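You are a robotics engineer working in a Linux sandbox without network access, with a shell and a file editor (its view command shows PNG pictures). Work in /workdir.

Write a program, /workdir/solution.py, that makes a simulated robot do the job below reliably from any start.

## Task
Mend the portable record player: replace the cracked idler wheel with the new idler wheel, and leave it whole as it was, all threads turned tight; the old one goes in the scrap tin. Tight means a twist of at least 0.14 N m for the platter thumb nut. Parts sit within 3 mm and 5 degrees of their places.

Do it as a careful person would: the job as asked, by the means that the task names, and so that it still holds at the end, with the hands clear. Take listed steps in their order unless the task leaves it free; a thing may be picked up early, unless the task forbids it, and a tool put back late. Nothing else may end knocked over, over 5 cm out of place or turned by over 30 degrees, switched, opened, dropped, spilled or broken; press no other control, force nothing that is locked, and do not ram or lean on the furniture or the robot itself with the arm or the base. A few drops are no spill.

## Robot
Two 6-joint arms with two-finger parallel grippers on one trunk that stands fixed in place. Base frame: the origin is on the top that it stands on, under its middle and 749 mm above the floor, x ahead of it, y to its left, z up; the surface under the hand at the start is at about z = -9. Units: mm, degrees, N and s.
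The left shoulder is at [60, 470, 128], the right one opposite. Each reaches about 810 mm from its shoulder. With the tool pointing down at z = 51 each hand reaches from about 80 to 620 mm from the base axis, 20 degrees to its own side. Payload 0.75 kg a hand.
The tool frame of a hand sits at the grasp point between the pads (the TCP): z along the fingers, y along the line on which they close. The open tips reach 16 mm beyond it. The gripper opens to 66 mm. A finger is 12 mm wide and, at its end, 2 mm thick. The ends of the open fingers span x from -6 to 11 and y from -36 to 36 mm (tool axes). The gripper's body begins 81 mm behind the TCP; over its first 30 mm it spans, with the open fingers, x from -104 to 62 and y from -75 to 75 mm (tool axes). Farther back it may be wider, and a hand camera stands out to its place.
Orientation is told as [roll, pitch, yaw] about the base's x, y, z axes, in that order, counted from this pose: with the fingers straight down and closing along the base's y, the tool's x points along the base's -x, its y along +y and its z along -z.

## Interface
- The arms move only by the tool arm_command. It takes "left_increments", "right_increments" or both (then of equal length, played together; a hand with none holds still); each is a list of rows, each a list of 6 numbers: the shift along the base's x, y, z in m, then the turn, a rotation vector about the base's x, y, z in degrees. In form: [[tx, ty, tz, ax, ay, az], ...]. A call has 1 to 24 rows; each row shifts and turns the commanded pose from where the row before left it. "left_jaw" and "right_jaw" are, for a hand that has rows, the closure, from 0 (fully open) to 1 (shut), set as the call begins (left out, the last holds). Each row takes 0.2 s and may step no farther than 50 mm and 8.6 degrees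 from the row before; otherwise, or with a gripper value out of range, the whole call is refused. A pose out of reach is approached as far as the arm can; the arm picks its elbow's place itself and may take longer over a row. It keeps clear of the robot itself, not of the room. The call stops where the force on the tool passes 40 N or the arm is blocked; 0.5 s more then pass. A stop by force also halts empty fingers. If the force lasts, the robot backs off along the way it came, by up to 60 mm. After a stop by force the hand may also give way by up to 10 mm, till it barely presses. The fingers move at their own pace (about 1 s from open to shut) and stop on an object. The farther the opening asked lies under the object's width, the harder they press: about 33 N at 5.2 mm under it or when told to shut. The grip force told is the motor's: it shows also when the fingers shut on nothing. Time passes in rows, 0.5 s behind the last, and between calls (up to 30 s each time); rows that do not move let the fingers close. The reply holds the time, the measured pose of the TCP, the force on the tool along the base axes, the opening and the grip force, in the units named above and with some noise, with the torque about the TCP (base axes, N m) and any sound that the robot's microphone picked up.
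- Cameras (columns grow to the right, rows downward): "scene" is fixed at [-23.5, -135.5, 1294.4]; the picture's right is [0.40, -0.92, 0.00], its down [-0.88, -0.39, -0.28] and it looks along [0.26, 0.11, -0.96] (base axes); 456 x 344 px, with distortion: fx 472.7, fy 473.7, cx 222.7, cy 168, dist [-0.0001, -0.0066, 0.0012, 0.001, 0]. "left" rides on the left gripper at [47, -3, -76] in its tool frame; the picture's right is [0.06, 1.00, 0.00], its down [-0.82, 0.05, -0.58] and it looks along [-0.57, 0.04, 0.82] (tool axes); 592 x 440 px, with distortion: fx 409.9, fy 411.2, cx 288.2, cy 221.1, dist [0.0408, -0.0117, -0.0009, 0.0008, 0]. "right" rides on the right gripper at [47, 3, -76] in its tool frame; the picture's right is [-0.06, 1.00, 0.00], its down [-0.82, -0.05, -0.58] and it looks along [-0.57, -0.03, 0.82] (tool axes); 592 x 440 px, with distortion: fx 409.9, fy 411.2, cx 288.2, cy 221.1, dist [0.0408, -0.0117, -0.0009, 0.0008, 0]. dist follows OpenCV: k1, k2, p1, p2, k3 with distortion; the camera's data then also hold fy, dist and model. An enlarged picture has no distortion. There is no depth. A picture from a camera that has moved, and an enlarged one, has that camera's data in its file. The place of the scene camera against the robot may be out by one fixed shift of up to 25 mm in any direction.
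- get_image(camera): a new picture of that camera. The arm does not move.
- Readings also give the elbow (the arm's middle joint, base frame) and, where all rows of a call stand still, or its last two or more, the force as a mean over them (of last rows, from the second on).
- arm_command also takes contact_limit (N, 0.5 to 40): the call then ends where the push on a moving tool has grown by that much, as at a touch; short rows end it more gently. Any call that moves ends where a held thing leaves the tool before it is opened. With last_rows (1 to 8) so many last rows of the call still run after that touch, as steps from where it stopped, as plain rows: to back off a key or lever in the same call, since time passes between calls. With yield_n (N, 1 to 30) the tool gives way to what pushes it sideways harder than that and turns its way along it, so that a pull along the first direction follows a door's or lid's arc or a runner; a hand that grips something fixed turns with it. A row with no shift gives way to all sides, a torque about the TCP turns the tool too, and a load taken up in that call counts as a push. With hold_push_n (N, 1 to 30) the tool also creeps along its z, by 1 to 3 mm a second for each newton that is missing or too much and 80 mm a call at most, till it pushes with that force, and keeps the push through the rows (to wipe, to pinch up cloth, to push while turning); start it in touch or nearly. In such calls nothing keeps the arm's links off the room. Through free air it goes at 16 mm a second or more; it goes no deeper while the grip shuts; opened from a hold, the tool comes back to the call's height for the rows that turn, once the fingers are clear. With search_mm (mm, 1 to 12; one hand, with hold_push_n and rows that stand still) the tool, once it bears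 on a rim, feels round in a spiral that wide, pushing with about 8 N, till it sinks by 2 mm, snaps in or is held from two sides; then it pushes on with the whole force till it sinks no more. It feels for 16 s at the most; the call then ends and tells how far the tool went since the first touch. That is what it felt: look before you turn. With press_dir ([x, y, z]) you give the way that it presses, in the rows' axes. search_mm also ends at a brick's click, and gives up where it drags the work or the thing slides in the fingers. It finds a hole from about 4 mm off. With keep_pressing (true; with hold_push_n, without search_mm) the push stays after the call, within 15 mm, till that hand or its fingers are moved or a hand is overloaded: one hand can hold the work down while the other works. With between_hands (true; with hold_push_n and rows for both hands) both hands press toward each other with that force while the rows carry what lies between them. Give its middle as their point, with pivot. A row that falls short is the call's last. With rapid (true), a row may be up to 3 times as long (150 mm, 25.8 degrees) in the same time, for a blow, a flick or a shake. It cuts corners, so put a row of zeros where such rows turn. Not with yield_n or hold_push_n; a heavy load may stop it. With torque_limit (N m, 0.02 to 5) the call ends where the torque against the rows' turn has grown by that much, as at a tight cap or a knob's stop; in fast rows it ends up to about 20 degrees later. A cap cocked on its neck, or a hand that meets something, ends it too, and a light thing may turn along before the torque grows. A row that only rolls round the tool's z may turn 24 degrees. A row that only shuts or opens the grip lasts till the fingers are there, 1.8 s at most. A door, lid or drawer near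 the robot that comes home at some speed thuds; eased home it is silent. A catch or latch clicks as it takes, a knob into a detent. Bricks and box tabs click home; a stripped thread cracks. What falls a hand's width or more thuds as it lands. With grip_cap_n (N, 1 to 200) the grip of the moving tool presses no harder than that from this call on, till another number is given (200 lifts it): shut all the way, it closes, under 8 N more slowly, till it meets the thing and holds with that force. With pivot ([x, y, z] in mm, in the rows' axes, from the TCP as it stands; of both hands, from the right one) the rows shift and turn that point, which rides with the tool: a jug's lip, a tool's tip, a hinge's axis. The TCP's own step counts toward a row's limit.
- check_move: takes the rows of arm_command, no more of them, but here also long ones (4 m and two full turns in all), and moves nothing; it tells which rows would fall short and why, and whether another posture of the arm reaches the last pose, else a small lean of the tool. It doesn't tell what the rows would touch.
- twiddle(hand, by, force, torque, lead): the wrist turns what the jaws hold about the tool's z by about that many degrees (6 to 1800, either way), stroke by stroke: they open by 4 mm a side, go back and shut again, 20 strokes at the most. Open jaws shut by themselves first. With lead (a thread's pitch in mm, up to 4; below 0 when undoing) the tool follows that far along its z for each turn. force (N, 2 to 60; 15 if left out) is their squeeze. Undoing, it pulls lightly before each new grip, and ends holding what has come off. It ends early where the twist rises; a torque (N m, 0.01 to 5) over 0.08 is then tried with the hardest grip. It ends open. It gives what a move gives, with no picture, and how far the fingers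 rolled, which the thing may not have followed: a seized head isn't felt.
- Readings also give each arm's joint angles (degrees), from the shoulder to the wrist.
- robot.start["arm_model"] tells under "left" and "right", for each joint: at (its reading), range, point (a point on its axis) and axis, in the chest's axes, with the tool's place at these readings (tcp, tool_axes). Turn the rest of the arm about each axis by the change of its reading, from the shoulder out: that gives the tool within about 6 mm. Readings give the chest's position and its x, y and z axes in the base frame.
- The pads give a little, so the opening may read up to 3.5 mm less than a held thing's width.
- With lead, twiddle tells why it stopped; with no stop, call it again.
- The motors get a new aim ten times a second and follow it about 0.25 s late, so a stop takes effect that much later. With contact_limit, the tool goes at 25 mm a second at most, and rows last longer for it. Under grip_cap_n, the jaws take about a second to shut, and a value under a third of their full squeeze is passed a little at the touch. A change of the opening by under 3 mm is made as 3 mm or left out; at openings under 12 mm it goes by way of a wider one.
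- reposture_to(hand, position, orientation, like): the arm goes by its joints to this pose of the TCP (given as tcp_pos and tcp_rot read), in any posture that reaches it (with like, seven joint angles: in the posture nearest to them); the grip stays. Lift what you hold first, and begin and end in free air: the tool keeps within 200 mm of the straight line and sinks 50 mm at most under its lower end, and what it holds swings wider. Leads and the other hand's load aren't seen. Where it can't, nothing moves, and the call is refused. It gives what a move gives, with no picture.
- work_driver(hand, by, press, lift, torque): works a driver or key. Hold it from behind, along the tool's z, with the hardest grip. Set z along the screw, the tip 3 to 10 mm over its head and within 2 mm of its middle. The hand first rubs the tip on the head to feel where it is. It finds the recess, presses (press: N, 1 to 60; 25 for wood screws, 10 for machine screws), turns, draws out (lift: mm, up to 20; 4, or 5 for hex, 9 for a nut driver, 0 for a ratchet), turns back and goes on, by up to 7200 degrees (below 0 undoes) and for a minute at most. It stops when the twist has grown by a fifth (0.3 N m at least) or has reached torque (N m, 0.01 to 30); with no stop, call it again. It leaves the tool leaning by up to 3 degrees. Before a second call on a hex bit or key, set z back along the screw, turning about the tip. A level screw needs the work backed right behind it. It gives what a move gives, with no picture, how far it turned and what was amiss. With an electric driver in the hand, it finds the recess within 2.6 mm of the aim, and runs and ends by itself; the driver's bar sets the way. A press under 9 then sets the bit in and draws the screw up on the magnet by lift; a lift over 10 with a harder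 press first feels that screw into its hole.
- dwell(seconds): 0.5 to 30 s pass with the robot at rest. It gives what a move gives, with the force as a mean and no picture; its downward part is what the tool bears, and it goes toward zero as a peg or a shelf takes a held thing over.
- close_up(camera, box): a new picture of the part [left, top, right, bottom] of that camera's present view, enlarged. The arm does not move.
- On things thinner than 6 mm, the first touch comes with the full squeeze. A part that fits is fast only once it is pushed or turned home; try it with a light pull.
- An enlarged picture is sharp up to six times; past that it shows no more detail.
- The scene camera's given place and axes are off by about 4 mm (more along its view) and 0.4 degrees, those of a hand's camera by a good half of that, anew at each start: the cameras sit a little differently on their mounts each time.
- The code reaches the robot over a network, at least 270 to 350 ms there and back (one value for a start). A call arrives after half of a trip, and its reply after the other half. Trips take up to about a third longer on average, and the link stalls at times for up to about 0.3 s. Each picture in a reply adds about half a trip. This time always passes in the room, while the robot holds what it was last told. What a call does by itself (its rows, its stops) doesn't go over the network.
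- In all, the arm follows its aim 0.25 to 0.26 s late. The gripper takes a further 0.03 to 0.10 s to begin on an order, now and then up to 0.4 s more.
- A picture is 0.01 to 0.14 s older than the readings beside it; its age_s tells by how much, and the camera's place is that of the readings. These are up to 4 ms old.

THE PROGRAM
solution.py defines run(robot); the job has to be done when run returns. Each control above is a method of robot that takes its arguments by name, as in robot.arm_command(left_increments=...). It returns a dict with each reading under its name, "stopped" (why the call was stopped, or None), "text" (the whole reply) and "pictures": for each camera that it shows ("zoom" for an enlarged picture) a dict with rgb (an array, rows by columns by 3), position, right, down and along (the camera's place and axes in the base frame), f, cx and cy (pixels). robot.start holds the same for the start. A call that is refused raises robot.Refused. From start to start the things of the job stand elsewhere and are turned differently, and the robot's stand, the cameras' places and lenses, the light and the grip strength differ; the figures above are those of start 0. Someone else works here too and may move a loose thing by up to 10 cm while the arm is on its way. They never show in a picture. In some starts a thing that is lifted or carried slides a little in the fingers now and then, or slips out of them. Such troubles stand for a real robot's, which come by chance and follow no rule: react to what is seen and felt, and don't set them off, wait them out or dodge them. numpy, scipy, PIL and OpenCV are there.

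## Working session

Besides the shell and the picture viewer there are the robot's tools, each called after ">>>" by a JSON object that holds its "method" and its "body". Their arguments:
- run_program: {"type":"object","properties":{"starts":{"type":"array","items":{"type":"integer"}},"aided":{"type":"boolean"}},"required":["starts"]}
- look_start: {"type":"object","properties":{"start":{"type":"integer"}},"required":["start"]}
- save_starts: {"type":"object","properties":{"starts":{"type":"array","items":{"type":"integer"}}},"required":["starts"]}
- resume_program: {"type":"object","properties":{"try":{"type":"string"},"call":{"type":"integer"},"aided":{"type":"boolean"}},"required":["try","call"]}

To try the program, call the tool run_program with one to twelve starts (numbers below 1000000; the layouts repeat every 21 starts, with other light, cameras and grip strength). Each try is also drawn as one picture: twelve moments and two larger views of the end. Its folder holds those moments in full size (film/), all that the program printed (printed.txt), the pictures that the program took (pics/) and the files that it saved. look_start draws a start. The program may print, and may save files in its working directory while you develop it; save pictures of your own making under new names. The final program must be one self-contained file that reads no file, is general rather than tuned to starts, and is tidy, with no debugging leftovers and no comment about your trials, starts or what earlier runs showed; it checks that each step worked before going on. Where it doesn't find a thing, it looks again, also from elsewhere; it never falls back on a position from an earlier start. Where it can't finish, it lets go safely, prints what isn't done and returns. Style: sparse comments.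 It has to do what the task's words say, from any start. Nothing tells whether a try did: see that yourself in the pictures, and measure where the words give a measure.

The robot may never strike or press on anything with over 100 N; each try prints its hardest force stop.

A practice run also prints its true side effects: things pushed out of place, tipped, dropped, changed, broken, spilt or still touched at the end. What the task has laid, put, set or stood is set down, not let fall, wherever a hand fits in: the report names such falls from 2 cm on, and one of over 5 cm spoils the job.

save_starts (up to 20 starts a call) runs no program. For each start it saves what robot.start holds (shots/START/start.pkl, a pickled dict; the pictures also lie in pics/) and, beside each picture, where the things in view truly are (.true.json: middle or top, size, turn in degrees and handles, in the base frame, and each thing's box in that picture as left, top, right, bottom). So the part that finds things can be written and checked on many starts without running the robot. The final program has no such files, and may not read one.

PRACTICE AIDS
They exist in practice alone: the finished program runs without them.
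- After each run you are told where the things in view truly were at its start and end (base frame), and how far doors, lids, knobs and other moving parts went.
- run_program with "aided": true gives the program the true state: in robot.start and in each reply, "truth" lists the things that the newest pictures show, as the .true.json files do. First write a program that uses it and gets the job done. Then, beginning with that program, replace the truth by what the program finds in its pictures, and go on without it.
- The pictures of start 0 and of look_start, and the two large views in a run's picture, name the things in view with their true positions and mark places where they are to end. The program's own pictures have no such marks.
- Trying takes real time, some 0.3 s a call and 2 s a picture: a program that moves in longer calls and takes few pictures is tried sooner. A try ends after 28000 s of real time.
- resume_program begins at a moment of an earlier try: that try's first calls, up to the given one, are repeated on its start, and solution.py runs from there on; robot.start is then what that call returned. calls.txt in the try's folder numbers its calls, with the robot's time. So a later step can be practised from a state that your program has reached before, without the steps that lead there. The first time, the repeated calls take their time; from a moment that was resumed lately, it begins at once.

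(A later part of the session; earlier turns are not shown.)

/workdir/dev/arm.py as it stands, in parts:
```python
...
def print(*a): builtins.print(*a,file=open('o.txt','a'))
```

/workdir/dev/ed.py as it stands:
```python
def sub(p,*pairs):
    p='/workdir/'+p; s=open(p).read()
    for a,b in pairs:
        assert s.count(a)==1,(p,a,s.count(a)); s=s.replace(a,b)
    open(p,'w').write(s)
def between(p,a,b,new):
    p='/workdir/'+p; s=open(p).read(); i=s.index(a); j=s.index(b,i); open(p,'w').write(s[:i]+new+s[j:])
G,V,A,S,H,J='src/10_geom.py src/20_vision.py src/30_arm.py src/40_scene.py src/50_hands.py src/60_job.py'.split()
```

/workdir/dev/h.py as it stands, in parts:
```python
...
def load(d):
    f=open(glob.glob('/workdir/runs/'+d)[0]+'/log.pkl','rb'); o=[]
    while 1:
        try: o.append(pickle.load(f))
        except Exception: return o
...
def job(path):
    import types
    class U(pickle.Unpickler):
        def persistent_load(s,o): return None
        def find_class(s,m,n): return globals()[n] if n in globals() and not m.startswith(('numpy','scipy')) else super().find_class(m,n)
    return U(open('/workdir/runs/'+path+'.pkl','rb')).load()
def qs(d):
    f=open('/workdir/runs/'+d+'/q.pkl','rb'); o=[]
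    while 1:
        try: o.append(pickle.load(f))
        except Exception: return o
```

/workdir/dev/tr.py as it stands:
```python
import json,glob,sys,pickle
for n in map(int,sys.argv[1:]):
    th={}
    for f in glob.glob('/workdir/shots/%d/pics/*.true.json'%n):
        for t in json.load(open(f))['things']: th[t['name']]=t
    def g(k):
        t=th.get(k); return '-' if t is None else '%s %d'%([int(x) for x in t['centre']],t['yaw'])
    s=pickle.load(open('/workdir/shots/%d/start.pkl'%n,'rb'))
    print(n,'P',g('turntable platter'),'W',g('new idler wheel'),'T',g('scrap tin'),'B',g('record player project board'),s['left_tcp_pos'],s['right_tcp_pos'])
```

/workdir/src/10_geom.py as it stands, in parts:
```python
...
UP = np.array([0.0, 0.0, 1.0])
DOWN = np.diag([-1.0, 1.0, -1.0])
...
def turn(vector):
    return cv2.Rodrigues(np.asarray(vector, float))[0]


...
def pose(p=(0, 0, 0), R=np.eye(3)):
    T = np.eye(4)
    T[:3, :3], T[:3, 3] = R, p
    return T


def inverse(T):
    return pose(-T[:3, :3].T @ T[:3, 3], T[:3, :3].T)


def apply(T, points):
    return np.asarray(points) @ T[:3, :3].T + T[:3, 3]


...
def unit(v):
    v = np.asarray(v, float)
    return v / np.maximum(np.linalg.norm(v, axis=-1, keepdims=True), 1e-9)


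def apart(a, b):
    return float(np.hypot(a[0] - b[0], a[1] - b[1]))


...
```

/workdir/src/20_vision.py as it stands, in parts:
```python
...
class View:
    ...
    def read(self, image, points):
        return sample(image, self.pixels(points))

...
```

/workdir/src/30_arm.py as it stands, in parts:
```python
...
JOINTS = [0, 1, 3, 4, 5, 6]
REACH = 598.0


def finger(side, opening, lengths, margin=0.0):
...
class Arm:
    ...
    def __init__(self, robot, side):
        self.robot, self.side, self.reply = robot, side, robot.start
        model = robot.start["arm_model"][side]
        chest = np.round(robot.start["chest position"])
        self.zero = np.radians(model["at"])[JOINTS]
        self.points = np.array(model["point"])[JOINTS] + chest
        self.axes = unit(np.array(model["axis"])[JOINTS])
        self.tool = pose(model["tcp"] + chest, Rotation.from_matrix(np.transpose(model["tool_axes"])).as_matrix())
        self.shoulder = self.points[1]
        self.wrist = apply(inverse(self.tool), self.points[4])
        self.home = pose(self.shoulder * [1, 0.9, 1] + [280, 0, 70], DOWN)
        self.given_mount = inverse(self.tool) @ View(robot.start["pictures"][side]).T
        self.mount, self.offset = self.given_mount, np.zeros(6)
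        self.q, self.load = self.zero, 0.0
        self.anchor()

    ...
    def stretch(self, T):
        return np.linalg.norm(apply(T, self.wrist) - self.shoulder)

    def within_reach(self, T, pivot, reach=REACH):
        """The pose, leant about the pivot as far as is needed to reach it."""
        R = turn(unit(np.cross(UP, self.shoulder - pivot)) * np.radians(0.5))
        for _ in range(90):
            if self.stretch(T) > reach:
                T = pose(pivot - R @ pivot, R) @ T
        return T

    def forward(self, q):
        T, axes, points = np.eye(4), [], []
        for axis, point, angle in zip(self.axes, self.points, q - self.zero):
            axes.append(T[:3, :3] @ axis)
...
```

View /workdir/start0/pics/000_scene.png

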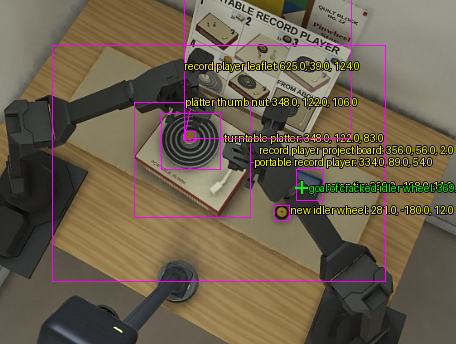

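```bash
cd /workdir && python3 dev/tr.py 0 1 2 3 4 5 6 7 8 9 10 11 12 13 14 15 16 17 18 19 22 29 31 43 52 64; grep -n -B12 -A3 'upper arm leant' runs/021_start18/o.txt | cut -c1-220 | head -60
```

```text
0 P [348, 122, 83] -100 W [281, -180, 12] -95 T [369, -198, 11] -89 B [356, 56, 2] -94 [332.7, 122.2, 263.8] [275.1, -91.9, 298.3]
1 P [370, 7, 91] -102 W [328, -267, 20] -87 T [466, -297, 19] -86 B [371, -23, 10] -86 [288.6, 35.3, 271.4] [333.8, -252.2, 272.5]
2 P [376, 164, 84] -101 W [306, -227, 13] -90 T [442, -265, 12] -89 B [362, 14, 3] -89 [314.9, 163.0, 264.5] [341.1, -95.2, 264.5]
3 P [361, 77, 91] -93 W [296, -293, 20] -90 T [432, -329, 19] -88 B [349, -52, 10] -88 [278.8, 83.0, 271.4] [287.3, -208.2, 311.9]
4 P [340, 145, 86] -74 W [289, -181, 15] -89 T [425, -217, 14] -88 B [342, 61, 5] -88 [328.1, 135.4, 266.2] [340.1, -99.6, 264.3]
5 P [342, 114, 89] -77 W [299, -257, 18] -92 T [433, -299, 17] -91 B [363, -18, 8] -91 [340.3, 102.3, 269.1] [306.5, -178.4, 294.0]
6 P [370, 76, 90] -87 W [332, -235, 19] -87 T [441, -219, 18] 104 B [376, 8, 9] -86 [281.7, 72.3, 270.2] [322.1, -148.2, 270.1]
7 P [320, 169, 85] -86 W [284, -248, 14] -91 T [420, -286, 13] -89 B [342, -7, 4] -89 [256.0, 137.3, 308.9] [319.5, -153.8, 265.9]
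8 P [374, 20, 90] -112 W [291, -245, 19] -94 T [283, -340, 18] -91 B [362, -8, 9] -93 [286.6, 46.6, 270.0] [314.6, -276.3, 271.3]
9 P [378, -56, 92] -84 W [289, -297, 21] -96 T [420, -348, 20] -95 B [369, -63, 11] -95 [300.6, 470.3, 325.3] [268.8, -321.3, 351.7]
10 P [358, -4, 90] -81 W [314, -231, 19] -89 T [451, -266, 18] -88 B [365, 11, 9] -88 [285.1, 54.3, 270.1] [336.0, -295.7, 271.2]
11 P [331, 106, 84] -66 W [311, -300, 13] -85 T [281, -196, 12] 34 B [345, -55, 3] -84 [332.9, 122.5, 263.7] [299.7, -189.8, 265.2]
12 P [356, 159, 89] -73 W [299, -232, 18] -90 T [434, -269, 17] -89 B [354, 9, 8] -89 [312.7, 167.4, 269.7] [323.3, -145.1, 269.4]
13 P [358, 57, 87] -75 W [297, -245, 16] -94 T [430, -291, 15] -93 B [369, -8, 6] -93 [340.4, 100.0, 267.4] [278.4, -218.9, 306.2]
14 P [329, 71, 88] -87 W [285, -150, 17] -94 T [418, -197, 16] -93 B [358, 86, 7] -93 [323.3, 146.9, 269.0] [305.0, -181.1, 293.1]
15 P [367, 29, 90] -80 W [287, -247, 19] -94 T [420, -295, 18] -93 B [360, -11, 9] -93 [281.5, 72.5, 271.1] [318.8, -271.3, 271.4]
16 P [335, 75, 88] -96 W [244, -170, 17] -96 T [145, -178, 16] 99 B [322, 65, 7] -94 [274.4, 96.2, 291.2] [326.3, -138.4, 268.7]
17 P [361, 140, 88] -84 W [289, -250, 18] -92 T [424, -293, 17] -91 B [354, -11, 8] -91 [313.1, 166.6, 269.9] [327.8, -135.4, 268.7]
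18 P [374, 118, 92] -82 W [315, -181, 21] -89 T [397, -216, 20] -92 B [367, 61, 11] -88 [265.8, 117.5, 300.8] [316.1, -159.9, 272.3]
19 P [367, -21, 82] -86 W [284, -254, 12] -92 T [419, -295, 11] -90 B [346, -14, 2] -90 [395.9, 469.8, 258.6] [363.4, -271.0, 263.6]
22 P [370, 7, 88] -102 W [328, -267, 17] -87 T [466, -297, 16] -86 B [371, -23, 7] -86 [289.2, 29.4, 268.4] [387.5, -330.5, 269.4]
29 P [374, 20, 82] -112 W [291, -245, 11] -94 T [283, -340, 10] -91 B [362, -8, 1] -93 [345.3, 82.6, 262.5] [338.0, -246.8, 263.6]
31 P [358, -4, 86] -81 W [314, -231, 16] -89 T [451, -266, 15] -88 B [365, 11, 6] -88 [285.0, 54.1, 266.8] [322.3, -266.9, 267.6]
43 P [370, 7, 83] -102 W [328, -267, 12] -87 T [466, -297, 11] -86 B [371, -23, 2] -86 [286.8, 47.8, 263.1] [320.3, -269.3, 264.2]
52 P [358, -4, 84] -81 W [314, -231, 13] -89 T [451, -266, 12] -88 B [365, 11, 3] -88 [286.7, 45.2, 264.0] [325.2, -263.5, 264.7]
64 P [370, 7, 91] -102 W [328, -267, 21] -87 T [466, -297, 20] -86 B [371, -23, 11] -86 [288.4, 36.5, 271.2] [329.9, -257.4, 273.2]
365-258 l 13 420.6 [ 331.7 -106.4  129.3] err [-1.7  2.  -2. ] [0.5 0.5 0.3] qe [ 0.15 -0.09 -1.12  0.05 -0.65 -0.07] [-8.8, 18.5, -2.0] -0.04 65.8 0.1
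366-259 look left
367-260 l 13 424.9 [158.1 157.  199.9] err [0.3 1.  1.4] [-0.1 -0.3  0.5] qe [ 0.11 -1.54  0.07  0.11  0.25 -0.31] [5.0, -11.3, 1.0] -0.05 65.8 0.0
368-261 look left
369-262 l 13 429.1 [ 339.4 -102.8  127.8] err [ 1.   3.1 -3.4] [0.6 0.1 0.3] qe [-0.04 -0.09 -1.42  0.03  0.32 -0.4 ] [-10.1, 19.1, -4.6] -0.02 65.8 0.0
370-263 look left
371-264 l 17 434.1 [338.8 324.7 196.4] err [ 0.3 -0.1 -2. ] [-0.3 -0.2  0.2] qe [-0.08 -1.72 -0.33  0.06  0.99 -0.37] [9.2, -4.8, 2.5] 0.04 65.8 0.1
372-265 look left
373-266 l 7 437.2 [144.9 302.8 199.6] err [2.2 4.9 1.2] [-0.  -0.2  0.3] qe [ 1.24 -0.55 -0.13  0.   -0.08  1.  ] [4.7, -7.3, 3.5] -0.02 65.8 0.0
374-267 look left
375-268 l 10 440.8 [308.2 454.9 200.2] err [-2.6 -0.1  1.8] [-0.2 -0.3 -0.1] qe [-0.09  0.48 -0.92 -0.01 -0.46 -0.09] [-8.5, -0.2, -4.2] 0.01 65.8 0.1
376-269 look left
377:  !! 270 the left upper arm leant on something, up to 127 N / hardest press of base, trunk or arm so far: 126 N / stops so far: 1 / stopped in row 10 (left hand): the arm was blocked (upper arm on something outside);
378-  !! 271 hardest press of base, trunk or arm so far: 126 N / stops so far: 1
379-271 l 10 445.6 [142.5 415.5 197.8] err [17.2 11.2 -0.7] [0.6 0.3 1.9] qe [-0.09 -0.65 -0.24 -0.    0.02 -0.29] [5.0, -1.0, 1.3] 0.04 65.8 0.0
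380-< TROUBLE locate_tin the left hand was stopped: stopped in row 10 (left hand): the arm was blocked (upper arm on something outside); the commanded pose is now the measured one
381-> recover
382-272 look left
383-273 l 1 447.1 [142.3 415.7 198.2]  qe [ 0.11 -0.33 -0.26  0.   -0.06  0.16] [1.3, -4.3, 0.4] 0.05 65.8 0.2
384:  !! 274 the left upper arm leant on something, up to 12 N / hardest press of base, trunk or arm so far: 126 N / stops so far: 1
385-274 l 4 448.7 [140.6 415.8 229.5] err [-1.7  0.1  1.3] [-0.4 -0.7  0.4] qe [-0.52  0.59 -0.67  0.04  0.31 -0.84] [-3.3, 4.0, -7.2] 0.03 65.8 0.0
386-> prepare cracked wheel [ 396.  -255.    12.5]
387-> locate cracked wheel right
--
556-402 l 13 625.2 [363.8 182.7 262.7] err [ 1.5  5.  -0.7] [0.3 0.1 0.2] qe [ 0.74  0.06 -1.24 -0.08  0.26  0.13] [-9.8, 9.9, -8.7] 0.02 65.8 0.1
557-403 look left
558-404 l 13 629.4 [ 332.4 -107.6  129.1] err [-1.1  0.8 -2.2] [ 0.3  0.2 -0.1] qe [ 0.14 -0.26 -0.94  0.09 -0.39  0.29] [-8.7, 18.6, -2.9] -0.06 65.8 0.1
559-405 look left
560-406 l 13 633.6 [158.3 155.1 198.6] err [ 0.5 -0.8  0.1] [ 0.1 -0.2 -0. ] qe [ 0.06 -2.06  0.39  0.1   0.21  0.14] [3.3, -9.8, 1.0] -0.02 65.8 0.1
561-407 look left
562-408 l 10 637.2 [335.9 323.3 200.5] err [-2.6 -1.5  2. ] [-0.1 -0.2 -0.2] qe [-0.64  0.25 -0.79  0.18  0.18 -0.48] [-8.5, 3.6, -4.9] 0.02 65.8 0.0
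563-409 look left
564-410 l 8 640.4 [142.4 298.9 199.4] err [-0.2  1.   0.9] [-0.2  0.1  0.1] qe [ 0.43 -1.02  0.12 -0.05  0.16  0.41] [4.3, -7.4, 3.2] -0.03 65.8 0.0
565-411 look left
566-412 l 9 643.8 [309.3 456.9 198.9] err [-1.5  2.   0.4] [ 0.2 -0.2 -0.3] qe [ 0.12  0.22 -0.97 -0.02 -0.22  0.28] [-8.5, 0.1, -3.5] 0.0 65.8 0.0
567-413 look left
568:  !! 414 the left upper arm leant on something, up to 128 N / hardest press of base, trunk or arm so far: 127 N / stops so far: 2 / stopped in row 10 (left hand): the arm was blocked (upper arm on something outside);
569-415 l 10 648.5 [142.8 411.7 194.3] err [17.5  7.4 -4.2] [0.3 0.6 1.1] qe [-0.33 -0.65 -0.24  0.13  0.06 -0.51] [5.7, -0.8, 1.2] 0.02 65.8 0.1
570-< TROUBLE locate_tin the left hand was stopped: stopped in row 10 (left hand): the arm was blocked (upper arm on something outside); the commanded pose is now the measured one
571-> recover
```

```bash
cd /workdir && python3 - <<'E'
exec(open('dev/h.py').read())
import pickle
s=pickle.load(open('shots/0/start.pkl','rb'))
for side in ('left','right'):
    m=s['arm_model'][side]
    for k in m: print(side,k,m[k])
E
cat dev/mont.py; ls runs/021_start18/film
```

```text
left at [51.89, 18.79, 0.0, 57.59, 0.0, 104.44, 51.79]
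left range [[-175.0, 175.0], [-104.0, 70.0], [0.0, 0.0], [2.0, 178.0], [-175.0, 175.0], [-105.0, 126.0], [-175.0, 175.0]]
left point [[60.0, 470.0, -48.0], [60.0, 470.0, 0.0], [60.0, 470.0, 0.0], [154.4, 349.6, 264.9], [274.4, 196.7, 311.9], [334.4, 120.2, 335.5], [333.5, 121.4, 230.8]]
left axis [[0.0, 0.0, -1.0], [0.7868, 0.6172, 0.0], [0.0, 0.0, 0.0], [0.7868, 0.6172, 0.0], [-0.5998, 0.7647, -0.2354], [0.7868, 0.6172, 0.0], [0.0088, -0.0113, 0.9999]]
left slides [False, False, False, False, False, False, False]
left tcp [332.7, 122.4, 135.8]
left tool_axes [[-1.0, 0.0008, 0.008], [0.0009, 0.9999, 0.0113], [-0.008, 0.0113, -0.9999]]
right at [60.35, 19.79, 0.0, 49.15, 0.07, 111.83, 60.29]
right range [[-175.0, 175.0], [-104.0, 70.0], [0.0, 0.0], [2.0, 178.0], [-175.0, 175.0], [-105.0, 126.0], [-175.0, 175.0]]
right point [[60.0, -470.0, -48.0], [60.0, -470.0, 0.0], [60.0, -470.0, 0.0], [138.0, -333.0, 262.2], [230.3, -170.9, 334.1], [276.4, -89.8, 370.0], [275.7, -90.9, 265.3]]
right axis [[0.0, 0.0, 1.0], [-0.8691, 0.4947, 0.0], [0.0, 0.0, 0.0], [-0.8691, 0.4947, 0.0], [0.4616, 0.811, 0.3595], [-0.8693, 0.4943, 0.0012], [-0.0076, -0.011, -0.9999]]
right slides [False, False, False, False, False, False, False]
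right tcp [275.0, -92.0, 170.3]
right tool_axes [[-1.0, -0.0007, 0.0068], [-0.0007, 0.9999, -0.011], [-0.0068, -0.011, -0.9999]]
import sys,glob,cv2,numpy as np,os
def mont(fs,out='/workdir/pics/m.png',cols=4,w=480):
    ims=[]
    for f in fs:
        im=cv2.imread(f) if isinstance(f,str) else f
        h=int(w*440/592)
        s=min(w/im.shape[1],h/im.shape[0]); im=cv2.resize(im,None,fx=s,fy=s,interpolation=cv2.INTER_AREA if s<1 else cv2.INTER_CUBIC)
        c=np.zeros((h,w,3),np.uint8); c[:im.shape[0],:im.shape[1]]=im[:h,:w]
        if isinstance(f,str): cv2.putText(c,os.path.basename(f)[:-4],(3,14),0,0.5,(0,255,255),1)
        ims.append(c)
    while len(ims)%cols: ims.append(ims[0]*0)
    cv2.imwrite(out,np.vstack([np.hstack(ims[i:i+cols]) for i in range(0,len(ims),cols)]))
if __name__=='__main__':
    d=sorted(glob.glob('/workdir/runs/*'))[-1] if sys.argv[1]=='-' else glob.glob('/workdir/runs/%03d_*'%int(sys.argv[1]))[0]
    fs=sorted(glob.glob(d+'/pics/*.png'))
    if len(sys.argv)>2:
        sel=eval('np.r_[%s]'%sys.argv[2]); fs=[f for f in fs if int(os.path.basename(f).split('_')[0]) in sel]
    cols=int(sys.argv[3]) if len(sys.argv)>3 else 4
    w=int(sys.argv[4]) if len(sys.argv)>4 else 440
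    mont(fs,cols=min(cols,len(fs)),w=w)
00_0s.png
01_26s.png
02_72s.png
03_93s.png
04_119s.png
05_151s.png
06_217s.png
07_269s.png
08_336s.png
09_416s.png
10_573s.png
11_654s.png
```

View /workdir/runs/021_start18/film.png

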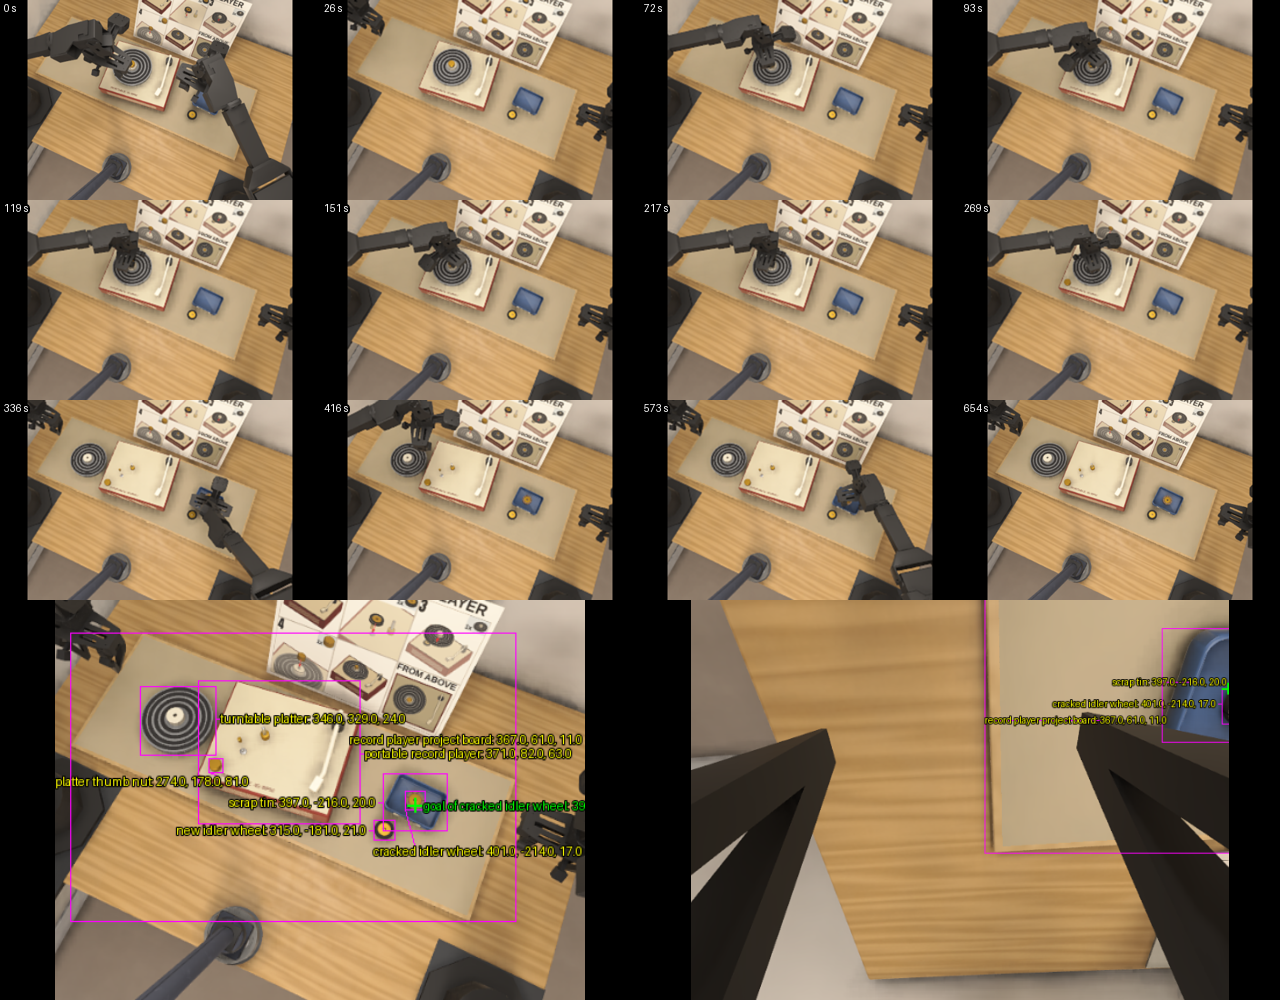

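```bash
cd /workdir && grep -n -B3 -A5 '^> tug' runs/021_start1/o.txt | cut -c1-170 | head -120
```

```text
89-57 l 1 104.5 [373.5   9.3 128.5]  qe [-0.2  -1.03  0.44  0.3  -0.48 -0.16] [6.2, -10.1, 5.5] 0.04 41.0 0.1
90-58 l 4 106.5 [373.2   9.4 122.7]  qe [-0.09 -0.94 -0.84 -0.08  0.48  0.17] [14.4, -23.2, 11.6] -0.03 23.8 33.0
91-59 l 20 111.4 [373.3   9.1 123.4]  qe [-0.11 -1.13 -0.35 -0.05  0.17  0.73] [-0.7, 0.0, 0.0] -0.03 23.2 32.9
92:> tug 0.5
93-60 l 1 112.4 [373.3   9.1 123.3]  qe [ 0.   -1.48 -0.27 -0.    0.02 -0.1 ] [10.0, -16.1, 6.4] 0.06 23.2 33.0
94-61 l 2 113.7 [373.3   9.1 123.4]  qe [ 0.   -3.22 -0.25 -0.    0.    0.  ] [4.1, -6.1, -5.6] -0.05 23.2 33.5
95-< tug False
96-62 l 1 114.8 [373.3   9.1 123.3]  qe [-0.   -1.48 -0.28  0.    0.02 -0.  ] [13.6, -20.8, 10.0] 0.03 23.2 32.9
97-63 l 4 116.6 [371.6   8.5 122.7]  qe [-0.1  -1.28 -0.77 -0.23  0.3  -0.04] [10.9, -17.8, 8.2] 0.0 37.1 0.2
--
108-74 l 1 132.7 [373.9   9.8 130.2]  qe [-0.07 -3.09  0.42  0.08 -0.43 -0.26] [16.9, -27.5, 5.7] 0.02 37.3 0.0
109-75 l 4 134.7 [373.    9.8 129.3]  qe [-0.1  -2.54 -0.78 -0.05  0.41 -0.12] [18.1, -28.2, 5.8] 0.01 25.0 32.9
110-76 l 20 139.6 [372.9  10.  130.4]  qe [-0.1  -2.43 -0.78 -0.05  0.34  0.63] [-16.8, 25.8, -19.2] 0.01 25.0 33.3
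111:> tug 0.6
112-77 l 1 140.7 [373.   10.  130.3]  qe [ 0.01 -1.52 -0.21  0.   -0.02 -0.29] [5.9, -8.8, 1.9] 0.01 25.0 33.1
113-78 l 2 142.0 [373.   10.  130.3]  qe [ 0.01 -3.28 -0.21  0.   -0.02 -0.29] [5.9, -8.9, -5.7] -0.01 25.0 33.0
114-< tug False
115-79 l 1 143.2 [372.9  10.  130.3]  qe [-0.02 -1.25 -0.68  0.04  0.34 -0.03] [9.6, -15.1, 5.4] 0.02 25.0 33.4
116-80 l 4 145.0 [372.7  10.4 128.3]  qe [ 0.01 -1.37 -0.85 -0.04  0.35 -0.01] [0.8, -2.0, -1.7] 0.01 37.1 0.0
117-81 l 15 149.0 [373.1  10.6 130.6]  qe [-0.   -1.3  -0.54  0.14  0.11 -0.38] [-6.0, 9.0, -4.8] -0.01 37.1 0.1
118-82 l 4 151.0 [372.2   9.9 130.7]  qe [-0.07 -1.39 -0.35 -0.   -0.01 -0.16] [-2.8, 4.0, -0.5] -0.01 24.7 32.5
119-83 l 21 156.1 [373.3  10.7 131.2]  qe [ 0.02 -1.05 -0.86  0.12  0.38  0.66] [-4.2, 6.3, 0.2] -0.02 24.7 33.1
120:> tug 0.6
121-84 l 1 157.1 [373.3  10.7 131.2]  qe [ 0.   -1.48 -0.26 -0.    0.01  0.1 ] [5.9, -11.3, 1.6] 0.06 24.7 33.3
122-85 l 2 158.4 [373.3  10.7 131.2]  qe [-0.03 -3.26 -0.4   0.09  0.13  0.08] [-3.0, 5.3, -11.4] -0.05 24.7 32.6
123-< tug False
124-86 l 1 159.5 [373.3  10.7 131.3]  qe [-0.   -1.49 -0.22  0.   -0.02  0.  ] [-7.3, 10.3, -8.4] 0.0 24.7 33.3
125-87 l 4 161.4 [372.8  11.  131.3]  qe [ 0.02 -1.54 -0.14 -0.12 -0.24  0.01] [-7.7, 11.0, -5.6] 0.02 37.6 0.1
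126-88 l 15 165.3 [373.1  10.9 131.2]  qe [ 0.03 -1.53 -0.17 -0.1  -0.14 -0.46] [4.5, -8.6, 2.3] 0.01 37.6 0.0
127-89 l 4 167.2 [372.3  10.  131. ]  qe [-0.05 -1.54 -0.19 -0.2  -0.04  0.24] [4.3, -8.1, 1.1] 0.0 24.7 32.8
128-90 l 21 172.2 [373.3  10.5 131.3]  qe [-0.02 -1.34 -0.5   0.03  0.25  1.01] [1.3, -2.5, 1.2] -0.02 24.7 33.0
129:> tug 0.7
130-91 l 1 173.3 [373.3  10.5 131.3]  qe [ 0.   -1.48 -0.26 -0.    0.01  0.1 ] [6.5, -10.1, 4.1] 0.06 24.7 32.7
131-92 l 2 174.6 [373.3  10.5 131.4]  qe [ 0.   -3.4  -0.23 -0.   -0.02  0.1 ] [-1.7, 1.5, -11.4] 0.0 24.7 33.2
132-< tug False
133-93 l 1 175.6 [373.2  10.5 131.3]  qe [-0.02 -1.25 -0.7   0.03  0.35 -0.03] [12.3, -21.3, 9.3] 0.06 24.7 32.3
134-94 l 4 177.5 [372.5  11.2 128.8]  qe [-0.   -1.33 -1.03 -0.07  0.36  0.07] [11.7, -19.0, 5.6] 0.07 37.6 0.0
--
139-99 l 1 185.7 [374.    9.8 127.3]  qe [ 0.15 -0.84 -0.15  0.09 -0.05  0.1 ] [6.7, -10.2, 6.7] 0.04 37.6 0.1
140-100 l 4 187.6 [373.5   9.4 126.9]  qe [ 0.12 -0.76 -0.37  0.    0.14  0.05] [5.9, -9.5, 4.4] -0.03 24.8 33.1
141-101 l 20 192.5 [373.3   9.3 128. ]  qe [ 0.11 -0.59 -0.49 -0.06  0.23  0.5 ] [8.5, -12.3, 10.1] -0.06 24.8 33.1
142:> tug 0.7
143-102 l 1 193.6 [373.3   9.3 128. ]  qe [ 0.   -1.48 -0.25  0.    0.    0.  ] [-6.9, 11.4, -4.7] 0.01 24.8 33.4
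144-  !! 103 stops so far: 1, the hardest at 40 N / stopped in row 2 (left hand): the force on the tool passed its limit at 40 N (the readings are from after the stop); t
145-  !! 104 stops so far: 1, the hardest at 40 N
146-104 l 2 196.1 [373.    9.8 128.8]  qe [ 0.   -1.48 -0.25 -0.   -0.    0.  ] [5.1, -8.9, -0.4] 0.02 24.8 33.4
147-< TROUBLE tug the left hand was stopped: stopped in row 2 (left hand): the force on the tool passed its limit at 40 N (the readings are from after the stop); the comm
--
173-123 l 1 227.2 [373.1   9.9 130.2]  qe [-0.06 -1.6   1.85  0.16 -1.32  0.02] [6.0, -9.0, 6.0] 0.02 40.9 0.0
174-124 l 4 229.2 [372.8  10.  126. ]  qe [-0.08 -1.58  1.    0.14 -0.72 -0.02] [10.7, -16.6, 10.5] -0.02 23.2 33.0
175-125 l 20 234.2 [373.2  10.  126.7]  qe [-0.04 -1.56  1.09  0.13 -0.73  0.85] [6.6, -8.3, 8.4] -0.01 23.2 32.9
176:> tug 0.5
177-126 l 1 235.2 [373.2  10.  126.7]  qe [-0.01 -1.86  0.45  0.02 -0.56 -0.19] [-17.7, 27.4, -13.8] 0.01 23.2 32.7
178-  !! 127 stops so far: 2, the hardest at 40 N / stopped in row 2 (left hand): the force on the tool passed its limit at 40 N (the readings are from after the stop); t
179-128 l 2 237.8 [373.2  10.  126.8]  qe [ 0.   -1.48 -0.25  0.    0.    0.  ] [-9.5, 15.5, -11.9] 0.0 23.2 33.1
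180-< TROUBLE tug the left hand was stopped: stopped in row 2 (left hand): the force on the tool passed its limit at 40 N (the readings are from after the stop); the comm
181-< TROUBLE unscrew the left hand was stopped: stopped in row 2 (left hand): the force on the tool passed its limit at 40 N (the readings are from after the stop); the 
--
215-157 l 1 280.3 [373.5  11.1 130.6]  qe [ 0.11 -3.11  0.11 -0.14 -0.37  0.33] [17.4, -27.5, 6.2] -0.03 41.0 0.0
216-158 l 4 282.4 [372.6  10.2 130.1]  qe [-0.01 -2.64 -0.84 -0.16  0.48  0.28] [19.5, -29.5, 5.1] -0.03 24.8 32.4
217-159 l 20 287.2 [372.8  10.2 130.7]  qe [-0.03 -2.49 -1.01 -0.06  0.65  0.45] [-2.3, 2.3, -6.9] -0.05 24.8 33.2
218:> tug 0.5
219-160 l 1 288.2 [372.9  10.1 130.7]  qe [ 0.   -1.56 -0.1   0.   -0.08 -0.29] [4.9, -8.5, -0.2] 0.01 24.8 33.1
220-161 l 2 289.5 [372.8  10.2 130.6]  qe [ 0.02 -3.02 -0.49 -0.05  0.2  -0.3 ] [11.8, -21.2, -0.2] -0.02 24.8 33.2
221-< tug False
222-162 l 1 290.6 [372.8  10.2 130.6]  qe [-0.01 -1.28 -0.64  0.04  0.32 -0.02] [15.7, -25.1, 11.6] -0.02 24.8 32.4
223-163 l 4 292.9 [372.2  10.7 129.4]  qe [ 0.01 -1.17 -1.06 -0.09  0.45  0.08] [10.2, -17.4, 4.7] 0.03 37.8 0.0
224-164 l 15 296.7 [371.9  10.6 130.5]  qe [-0.02 -1.29 -0.62 -0.09  0.07 -0.61] [-8.9, 14.6, -7.5] -0.04 37.8 0.1
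225-165 l 4 298.8 [371.6  10.5 130.5]  qe [-0.05 -1.22 -0.76 -0.1   0.16  0.05] [-8.5, 13.8, -2.2] 0.03 24.7 33.0
226-166 l 21 303.9 [372.6  11.1 131.2]  qe [ 0.03 -1.13 -0.79 -0.    0.2   0.38] [-11.1, 17.6, -1.9] -0.01 24.7 32.9
227:> tug 0.6
228-167 l 1 305.0 [372.4  11.  130.7]  qe [ 0.01 -1.52 -0.27 -0.09  0.01 -0.  ] [13.0, -20.6, 10.9] 0.03 24.7 32.7
229-168 l 2 306.2 [372.3  11.2 130.7]  qe [ 0.01 -3.18 -0.45 -0.09  0.09 -0.  ] [4.9, -7.2, -4.9] -0.05 24.7 32.9
230-< tug False
231-169 l 1 307.3 [372.3  11.2 130.7]  qe [-0.   -1.48 -0.25  0.   -0.    0.  ] [3.9, -4.7, 1.4] -0.05 24.7 33.4
232-170 l 4 309.1 [372.1  11.1 130.7]  qe [-0.02 -1.47 -0.27  0.    0.01 -0.02] [5.6, -9.5, 2.6] -0.04 37.6 0.1
--
241-179 l 1 322.5 [373.4   9.8 130. ]  qe [ 0.09 -3.01 -0.23  0.05 -0.03  0.22] [17.6, -26.9, 5.7] 0.0 37.6 0.1
242-180 l 4 324.3 [373.2   9.5 129.6]  qe [ 0.07 -2.83 -0.64  0.01  0.34  0.18] [16.8, -27.2, 6.0] -0.03 23.4 33.4
243-181 l 20 329.1 [372.4   8.9 135. ]  qe [ 0.01 -2.66  0.09 -0.1  -0.22  0.49] [-5.0, 7.8, -6.7] 0.0 23.4 32.5
244:> tug 0.6
245-182 l 1 330.2 [372.2   8.8 135. ]  qe [-0.02 -1.48 -0.26  0.   -0.   -0.12] [6.5, -10.0, 3.8] 0.05 23.4 32.7
246-183 l 2 331.5 [371.8   9.4 136.4]  qe [-0.01 -3.32 -0.01 -0.03 -0.4  -0.1 ] [3.0, -4.0, -5.8] -0.03 23.4 32.6
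247-< tug False
248-184 l 1 332.7 [371.6   9.3 136. ]  qe [ 0.01 -1.52 -0.28 -0.09  0.01 -0.01] [-2.9, 5.3, -2.5] 0.0 23.4 33.3
249-185 l 4 334.6 [371.4   9.1 137. ]  qe [-0.   -1.48 -0.16 -0.14 -0.06 -0.02] [-12.5, 18.2, -8.6] -0.03 37.4 0.1
--
259-195 l 1 348.9 [372.5   8.9 127.3]  qe [-0.26 -2.98 -0.21  0.01  0.05 -0.05] [16.7, -28.2, 5.7] 0.03 37.4 0.0
260-196 l 4 351.0 [373.1   9.6 127.1]  qe [-0.18 -2.75 -0.68  0.06  0.38 -0.08] [17.4, -26.8, 5.4] 0.01 24.8 32.6
261-197 l 20 356.0 [372.6   9.8 131. ]  qe [-0.15 -2.38 -0.61 -0.1   0.2   0.22] [2.7, -3.7, -3.5] -0.05 23.2 33.5
262:> tug 0.7
263-198 l 1 357.1 [372.6   9.8 131. ]  qe [-0.   -1.49 -0.24  0.   -0.01 -0.1 ] [-1.4, 3.1, -1.9] 0.04 23.2 32.9
264-199 l 2 358.4 [372.3  10.1 133.1]  qe [ 0.   -3.55  0.45 -0.03 -0.68 -0.08] [-2.7, 2.9, -7.0] -0.01 23.2 32.7
265-< tug True
266-200 l 3 360.0 [372.   10.9 144.2] err [-0.4  0.8 -3. ] [ 0.2  0.2 -0. ] qe [ 0.04  0.01 -1.72 -0.09  0.84 -0.03] [-15.0, 23.7, -8.2] 0.01 23.2 33.1
267-> set_down [298.1 100.2  73.9]
```

```bash
cd /workdir && python3 - <<'E'
exec(open('dev/h.py').read())
# regress read force on the joint leads
import glob
for d in ['021_start1','021_start10','021_start4','021_start19','021_start8','020_start9']:
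    w=job(d+'/k3'); arms={a.side:a for a in w.arms}
    for side in arms:
        a=arms[side]; X=[];Y=[]
        for n,s,q,c,F,load,g,k in qs(d):
            if s!=side: continue
            T,J=a.forward(q)
            # force referred to the wrist centre
            wr=apply(T,a.wrist); Jw=J[:3,:3]+np.cross(J[3:,:3].T/300,wr-T[:3,3]).T
            tau=Jw.T@np.array(F)/1000
            X.append(np.r_[np.degrees(c-q)[:3],apart(wr,a.shoulder)/1000,np.cos(np.radians(78.8)-q[1]),np.cos(np.radians(90)-q[1]-q[2]),1]); Y.append(tau)
        X=np.array(X);Y=np.array(Y)
        for j,cols in ((0,[0,6]),(1,[1,4,5,6]),(2,[2,5,6])):
            b=np.linalg.lstsq(X[:,cols],Y[:,j],rcond=None)[0]
            print(d,side,j,b.round(2),'rms %.2f'%np.std(X[:,cols]@b-Y[:,j]),'range',np.percentile(Y[:,j],[2,98]).round(1))
E
```

```text
021_start1 left 0 [-0.77  0.01] rms 0.32 range [-0.6  0.8]
021_start1 left 1 [-2.01 -1.64  5.93 -7.06] rms 1.01 range [-3.1  4.5]
021_start1 left 2 [-0.8   2.57 -2.69] rms 1.30 range [-2.4  2.7]
021_start1 right 0 [-0.48 -0.01] rms 0.26 range [-0.4  0.6]
021_start1 right 1 [-1.6  -1.42  2.74 -2.32] rms 0.89 range [-2.2  3.5]
021_start1 right 2 [-1.31  5.54 -6.5 ] rms 1.17 range [-1.9  2.6]
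021_start10 left 0 [-0.72  0.02] rms 0.30 range [-0.6  0.7]
021_start10 left 1 [-1.97 -2.45  3.52 -4.2 ] rms 0.80 range [-2.9  4.5]
021_start10 left 2 [-1.96  3.03 -3.97] rms 0.98 range [-3.3  3.2]
021_start10 right 0 [-1.1   0.04] rms 0.31 range [-0.7  0.7]
021_start10 right 1 [-1.99 -1.31 -0.13 -1.28] rms 1.46 range [-2.4  6.2]
021_start10 right 2 [-1.52  5.63 -5.41] rms 1.44 range [-2.3  4.2]
021_start4 left 0 [-0.63 -0.  ] rms 0.27 range [-0.6  0.6]
021_start4 left 1 [-1.97 -2.48  2.68 -3.57] rms 0.79 range [-2.8  4.1]
021_start4 left 2 [-1.77  6.39 -6.16] rms 1.05 range [-2.9  2.5]
021_start4 right 0 [-0.5   0.02] rms 0.32 range [-0.7  0.7]
021_start4 right 1 [-1.85 -2.04  1.12 -1.8 ] rms 0.55 range [-2.2  3.4]
021_start4 right 2 [-2.28  0.   -1.3 ] rms 0.97 range [-4.2  2.2]
021_start19 left 0 [-0.63  0.09] rms 0.28 range [-0.4  0.9]
021_start19 left 1 [-2.15 -2.05  1.7  -2.62] rms 1.03 range [-5.5  3.9]
021_start19 left 2 [-2.11 -1.9   0.62] rms 1.13 range [-2.5  2.5]
021_start19 right 0 [-0.67  0.01] rms 0.25 range [-0.5  0.6]
021_start19 right 1 [-2.04 -2.25 -1.34  0.  ] rms 0.88 range [-2.7  4.7]
021_start19 right 2 [-2.39  3.26 -3.47] rms 1.17 range [-1.9  3.6]
021_start8 left 0 [-0.78  0.08] rms 0.29 range [-0.5  0.7]
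021_start8 left 1 [-1.85 -2.2   6.95 -7.95] rms 1.08 range [-3.5  4.7]
021_start8 left 2 [ -1.11  13.09 -12.93] rms 1.11 range [-2.3  2.3]
021_start8 right 0 [-0.24  0.03] rms 0.22 range [-0.5  0.5]
021_start8 right 1 [-1.55 -1.29  1.96 -2.87] rms 0.51 range [-1.7  3. ]
021_start8 right 2 [-2.39  1.55 -2.17] rms 0.65 range [-1.9  2.2]Traceback (most recent call last):
  File "<stdin>", line 8, in <module>
  File "<string>", line 34, in qs
FileNotFoundError: [Errno 2] No such file or directory: '/workdir/runs/020_start9/q.pkl'
```

```bash
cd /workdir && python3 - <<'E'
import re,glob,numpy as np
E=[]
for f in glob.glob('runs/02[01]_*/o.txt'):
    L=open(f).read().split('\n')
    for i,l in enumerate(L):
        m=re.search(r' err \[(.*?)\]',l)
        if m and 'TROUBLE' not in L[i+1]:
            e=np.array(m.group(1).split(),float); E.append((np.linalg.norm(e),f[5:-6],l[:110],l.split()[-2]))
E.sort(reverse=True); print(len(E),np.percentile([e[0] for e in E],[50,90,99]))
for e in E[:25]: print('%.1f'%e[0],*e[1:])
E
python3 - <<'E'
exec(open('/workdir/dev/ed.py').read())
sub(A,
("REACH = 598.0\n","REACH = 598.0\nUPPER_ARM = 306.0\n"),
("+ [280, 0, 70], DOWN)","+ [315, 0, 70], DOWN)"),
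('''        R = turn(unit(np.cross(UP, self.shoulder - pivot)) * np.radians(0.5))
        for _ in range(90):
            if self.stretch(T) > reach:
                T = pose(pivot - R @ pivot, R) @ T
        return T
''','''        R = turn(unit(np.cross(UP, self.shoulder - pivot)) * np.radians(0.5))
        lean = pose(pivot - R @ pivot, R)
        for _ in range(90):
            if self.stretch(T) > reach:
                T = lean @ T
            elif self.cramped(T):
                T = inverse(lean) @ T
        return T
'''),
('''    def within_reach(self''','''    def cramped(self, T):
        """Tells whether the elbow would swing back behind the shoulder, where there is no room."""
        return np.linalg.norm(apply(T, self.wrist) - self.shoulder - UP * UPPER_ARM) < 0.93 * UPPER_ARM

    def within_reach(self'''))
E
```

```text
1476 [ 2.14475979  5.12295559 12.00041666]
86.7 021_start11 36 l 13 67.9 [180.7 405.5 213.1] err [53.7 68.   2.1] [ -0.   -0.7 -41.8] qe [ 0.04 -0.62 -0.25 -0.04  0.    0 66.1
86.0 021_start11 29 l 13 58.7 [181.2 404.3 212.9] err [54.2 66.8  1.9] [ -0.   -0.5 -42.6] qe [ 0.06 -0.71 -0.23 -0.   -0.02  0 66.1
85.9 021_start11 43 l 13 77.0 [180.  405.1 212.5] err [53.  67.6  1.5] [ -0.2  -0.6 -41.2] qe [ 0.02 -0.71 -0.22  0.   -0.01 -0 66.1
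27.0 021_start19 246 l 3 437.1 [ 351.8 -188.4  101.5] err [-1.2 -5.  26.5] [-2.2 -1.7 -0.7] qe [-0.45  1.39  0.78  0.37  0.13   65.9
18.3 021_start10 401 r 2 637.1 [350.9  -0.4 126.3] err [  0.2   0.3 -18.3] [-1.4  0.8 -0.2] qe [-0.07 -1.69 -1.51  0.05  0.96   23.8
17.4 021_start1 335 l 3 571.5 [ 400.3 -182.5  102.9] err [-0.7 -3.4 17.1] [-1.2 -1.4 -0.7] qe [-0.37  0.52  0.28  0.37 -0.28   65.9
17.3 021_start10 442 r 2 689.9 [343.7  -6.1 127.8] err [  0.1   0.2 -17.3] [-0.9  0.5  0. ] qe [-0.05 -1.56 -1.6  -0.    0.98 - 24.2
17.1 021_start10 435 r 1 680.6 [343.8  -5.9 127.9] err [  0.1  -0.  -17.1] [-1.1  0.7  0. ] qe [-0.05 -1.82 -1.09 -0.03  0.56 - 23.8
17.1 021_start10 428 r 1 671.6 [344.4  -5.1 128. ] err [ -0.1  -0.  -17.1] [-0. -0. -0.] qe [-0.09 -3.77 -2.    0.04  1.22 -0.1 23.8
17.0 021_start10 449 r 2 699.0 [342.5  -7.1 127.9] err [  0.1   0.2 -17. ] [-1.1  0.7  0. ] qe [-0.02 -1.14 -2.34 -0.07  1.57 - 24.2
16.9 021_start6 352 r 5 566.0 [343.2  34.  163.6] err [ -3.7  -4.  -16. ] [-1.3  0.8 -0. ] qe [-0.41  0.31 -4.43  0.15  2.03 - 65.9
16.6 021_start10 411 r 2 650.2 [347.8  -3.2 128.2] err [ -0.7  -0.4 -16.6] [-0.6  0.2  0.1] qe [ 0.   -1.48 -0.25 -0.   -0.     23.8
16.2 021_start10 394 r 2 628.0 [351.2  -0.7 128.5] err [  0.1   0.2 -16.2] [-1.2  0.6 -0.2] qe [-0.04 -1.34 -1.75  0.01  1.16   23.8
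12.2 021_start10 400 r 2 635.6 [350.7  -0.7 126.3] err [  0.2   0.2 -12.2] [-0.9  0.5 -0. ] qe [-0.04 -1.19 -1.26 -0.03  0.85   23.8
12.0 021_start10 407 r 3 644.8 [349.8  -1.9 126. ] err [  0.    0.1 -12. ] [-0.9  0.4  0. ] qe [-0.08 -1.07 -1.44  0.12  0.93 - 23.4
12.0 021_start10 393 r 3 626.5 [351.   -0.8 128.5] err [  0.    0.1 -12. ] [-0.8  0.5  0.1] qe [ 0.   -1.04 -1.5  -0.1   0.99   23.8
11.9 021_start10 421 r 3 662.8 [345.8  -4.3 128.1] err [ -0.2  -0.  -11.9] [ 0.2 -0.3 -0. ] qe [-0.08 -3.73 -0.26  0.03 -0.06 - 23.8
11.9 021_start10 441 r 3 688.4 [343.6  -6.2 127.7] err [  0.    0.1 -11.9] [-0.8  0.5 -0.1] qe [-0.03 -1.   -1.58 -0.06  1.03 - 23.8
11.9 021_start10 434 r 3 679.3 [343.7  -5.9 127.8] err [  0.    0.1 -11.9] [-1.   0.6  0. ] qe [-0.06 -1.36 -0.92 -0.03  0.51 - 23.8
11.8 021_start10 415 r 3 655.1 [347.6  -3.2 128.3] err [ -0.2  -0.  -11.8] [-0.1 -0.1  0. ] qe [-0.08 -3.35 -1.75  0.09  1.06 - 23.8
11.8 021_start10 448 r 3 697.6 [342.5  -7.3 127.7] err [  0.    0.1 -11.8] [-0.5  0.3  0. ] qe [-0.02 -0.5  -2.48 -0.05  1.78 - 23.8
11.8 021_start10 427 r 2 670.2 [344.5  -5.1 128. ] err [ -0.1   0.  -11.8] [ 0.3 -0.2 -0. ] qe [-0.08 -3.65 -0.39  0.04  0.05 - 23.8
11.6 021_start6 323 r 13 531.0 [317.   95.7 128.8] err [-6.8 -6.  -7.3] [-0.9  0.4  0.1] qe [-0.26  1.01 -3.97  0.5   1.29 -0. 38.5
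10.7 021_start2 370 r 10 616.2 [ 416.1 -281.4   83.9] err [-9.5 -4.1  2.9] [ 0.5 -0.3  0.8] qe [-0.11  2.03 -2.61 -0.24  0.68  65.6
10.5 021_start2 376 r 14 628.6 [ 426.  -282.7   79.1] err [-8.6 -4.5  4. ] [ 0.4 -0.1  0.6] qe [ 0.01  1.88 -3.05 -0.2   0.85  65.6
```

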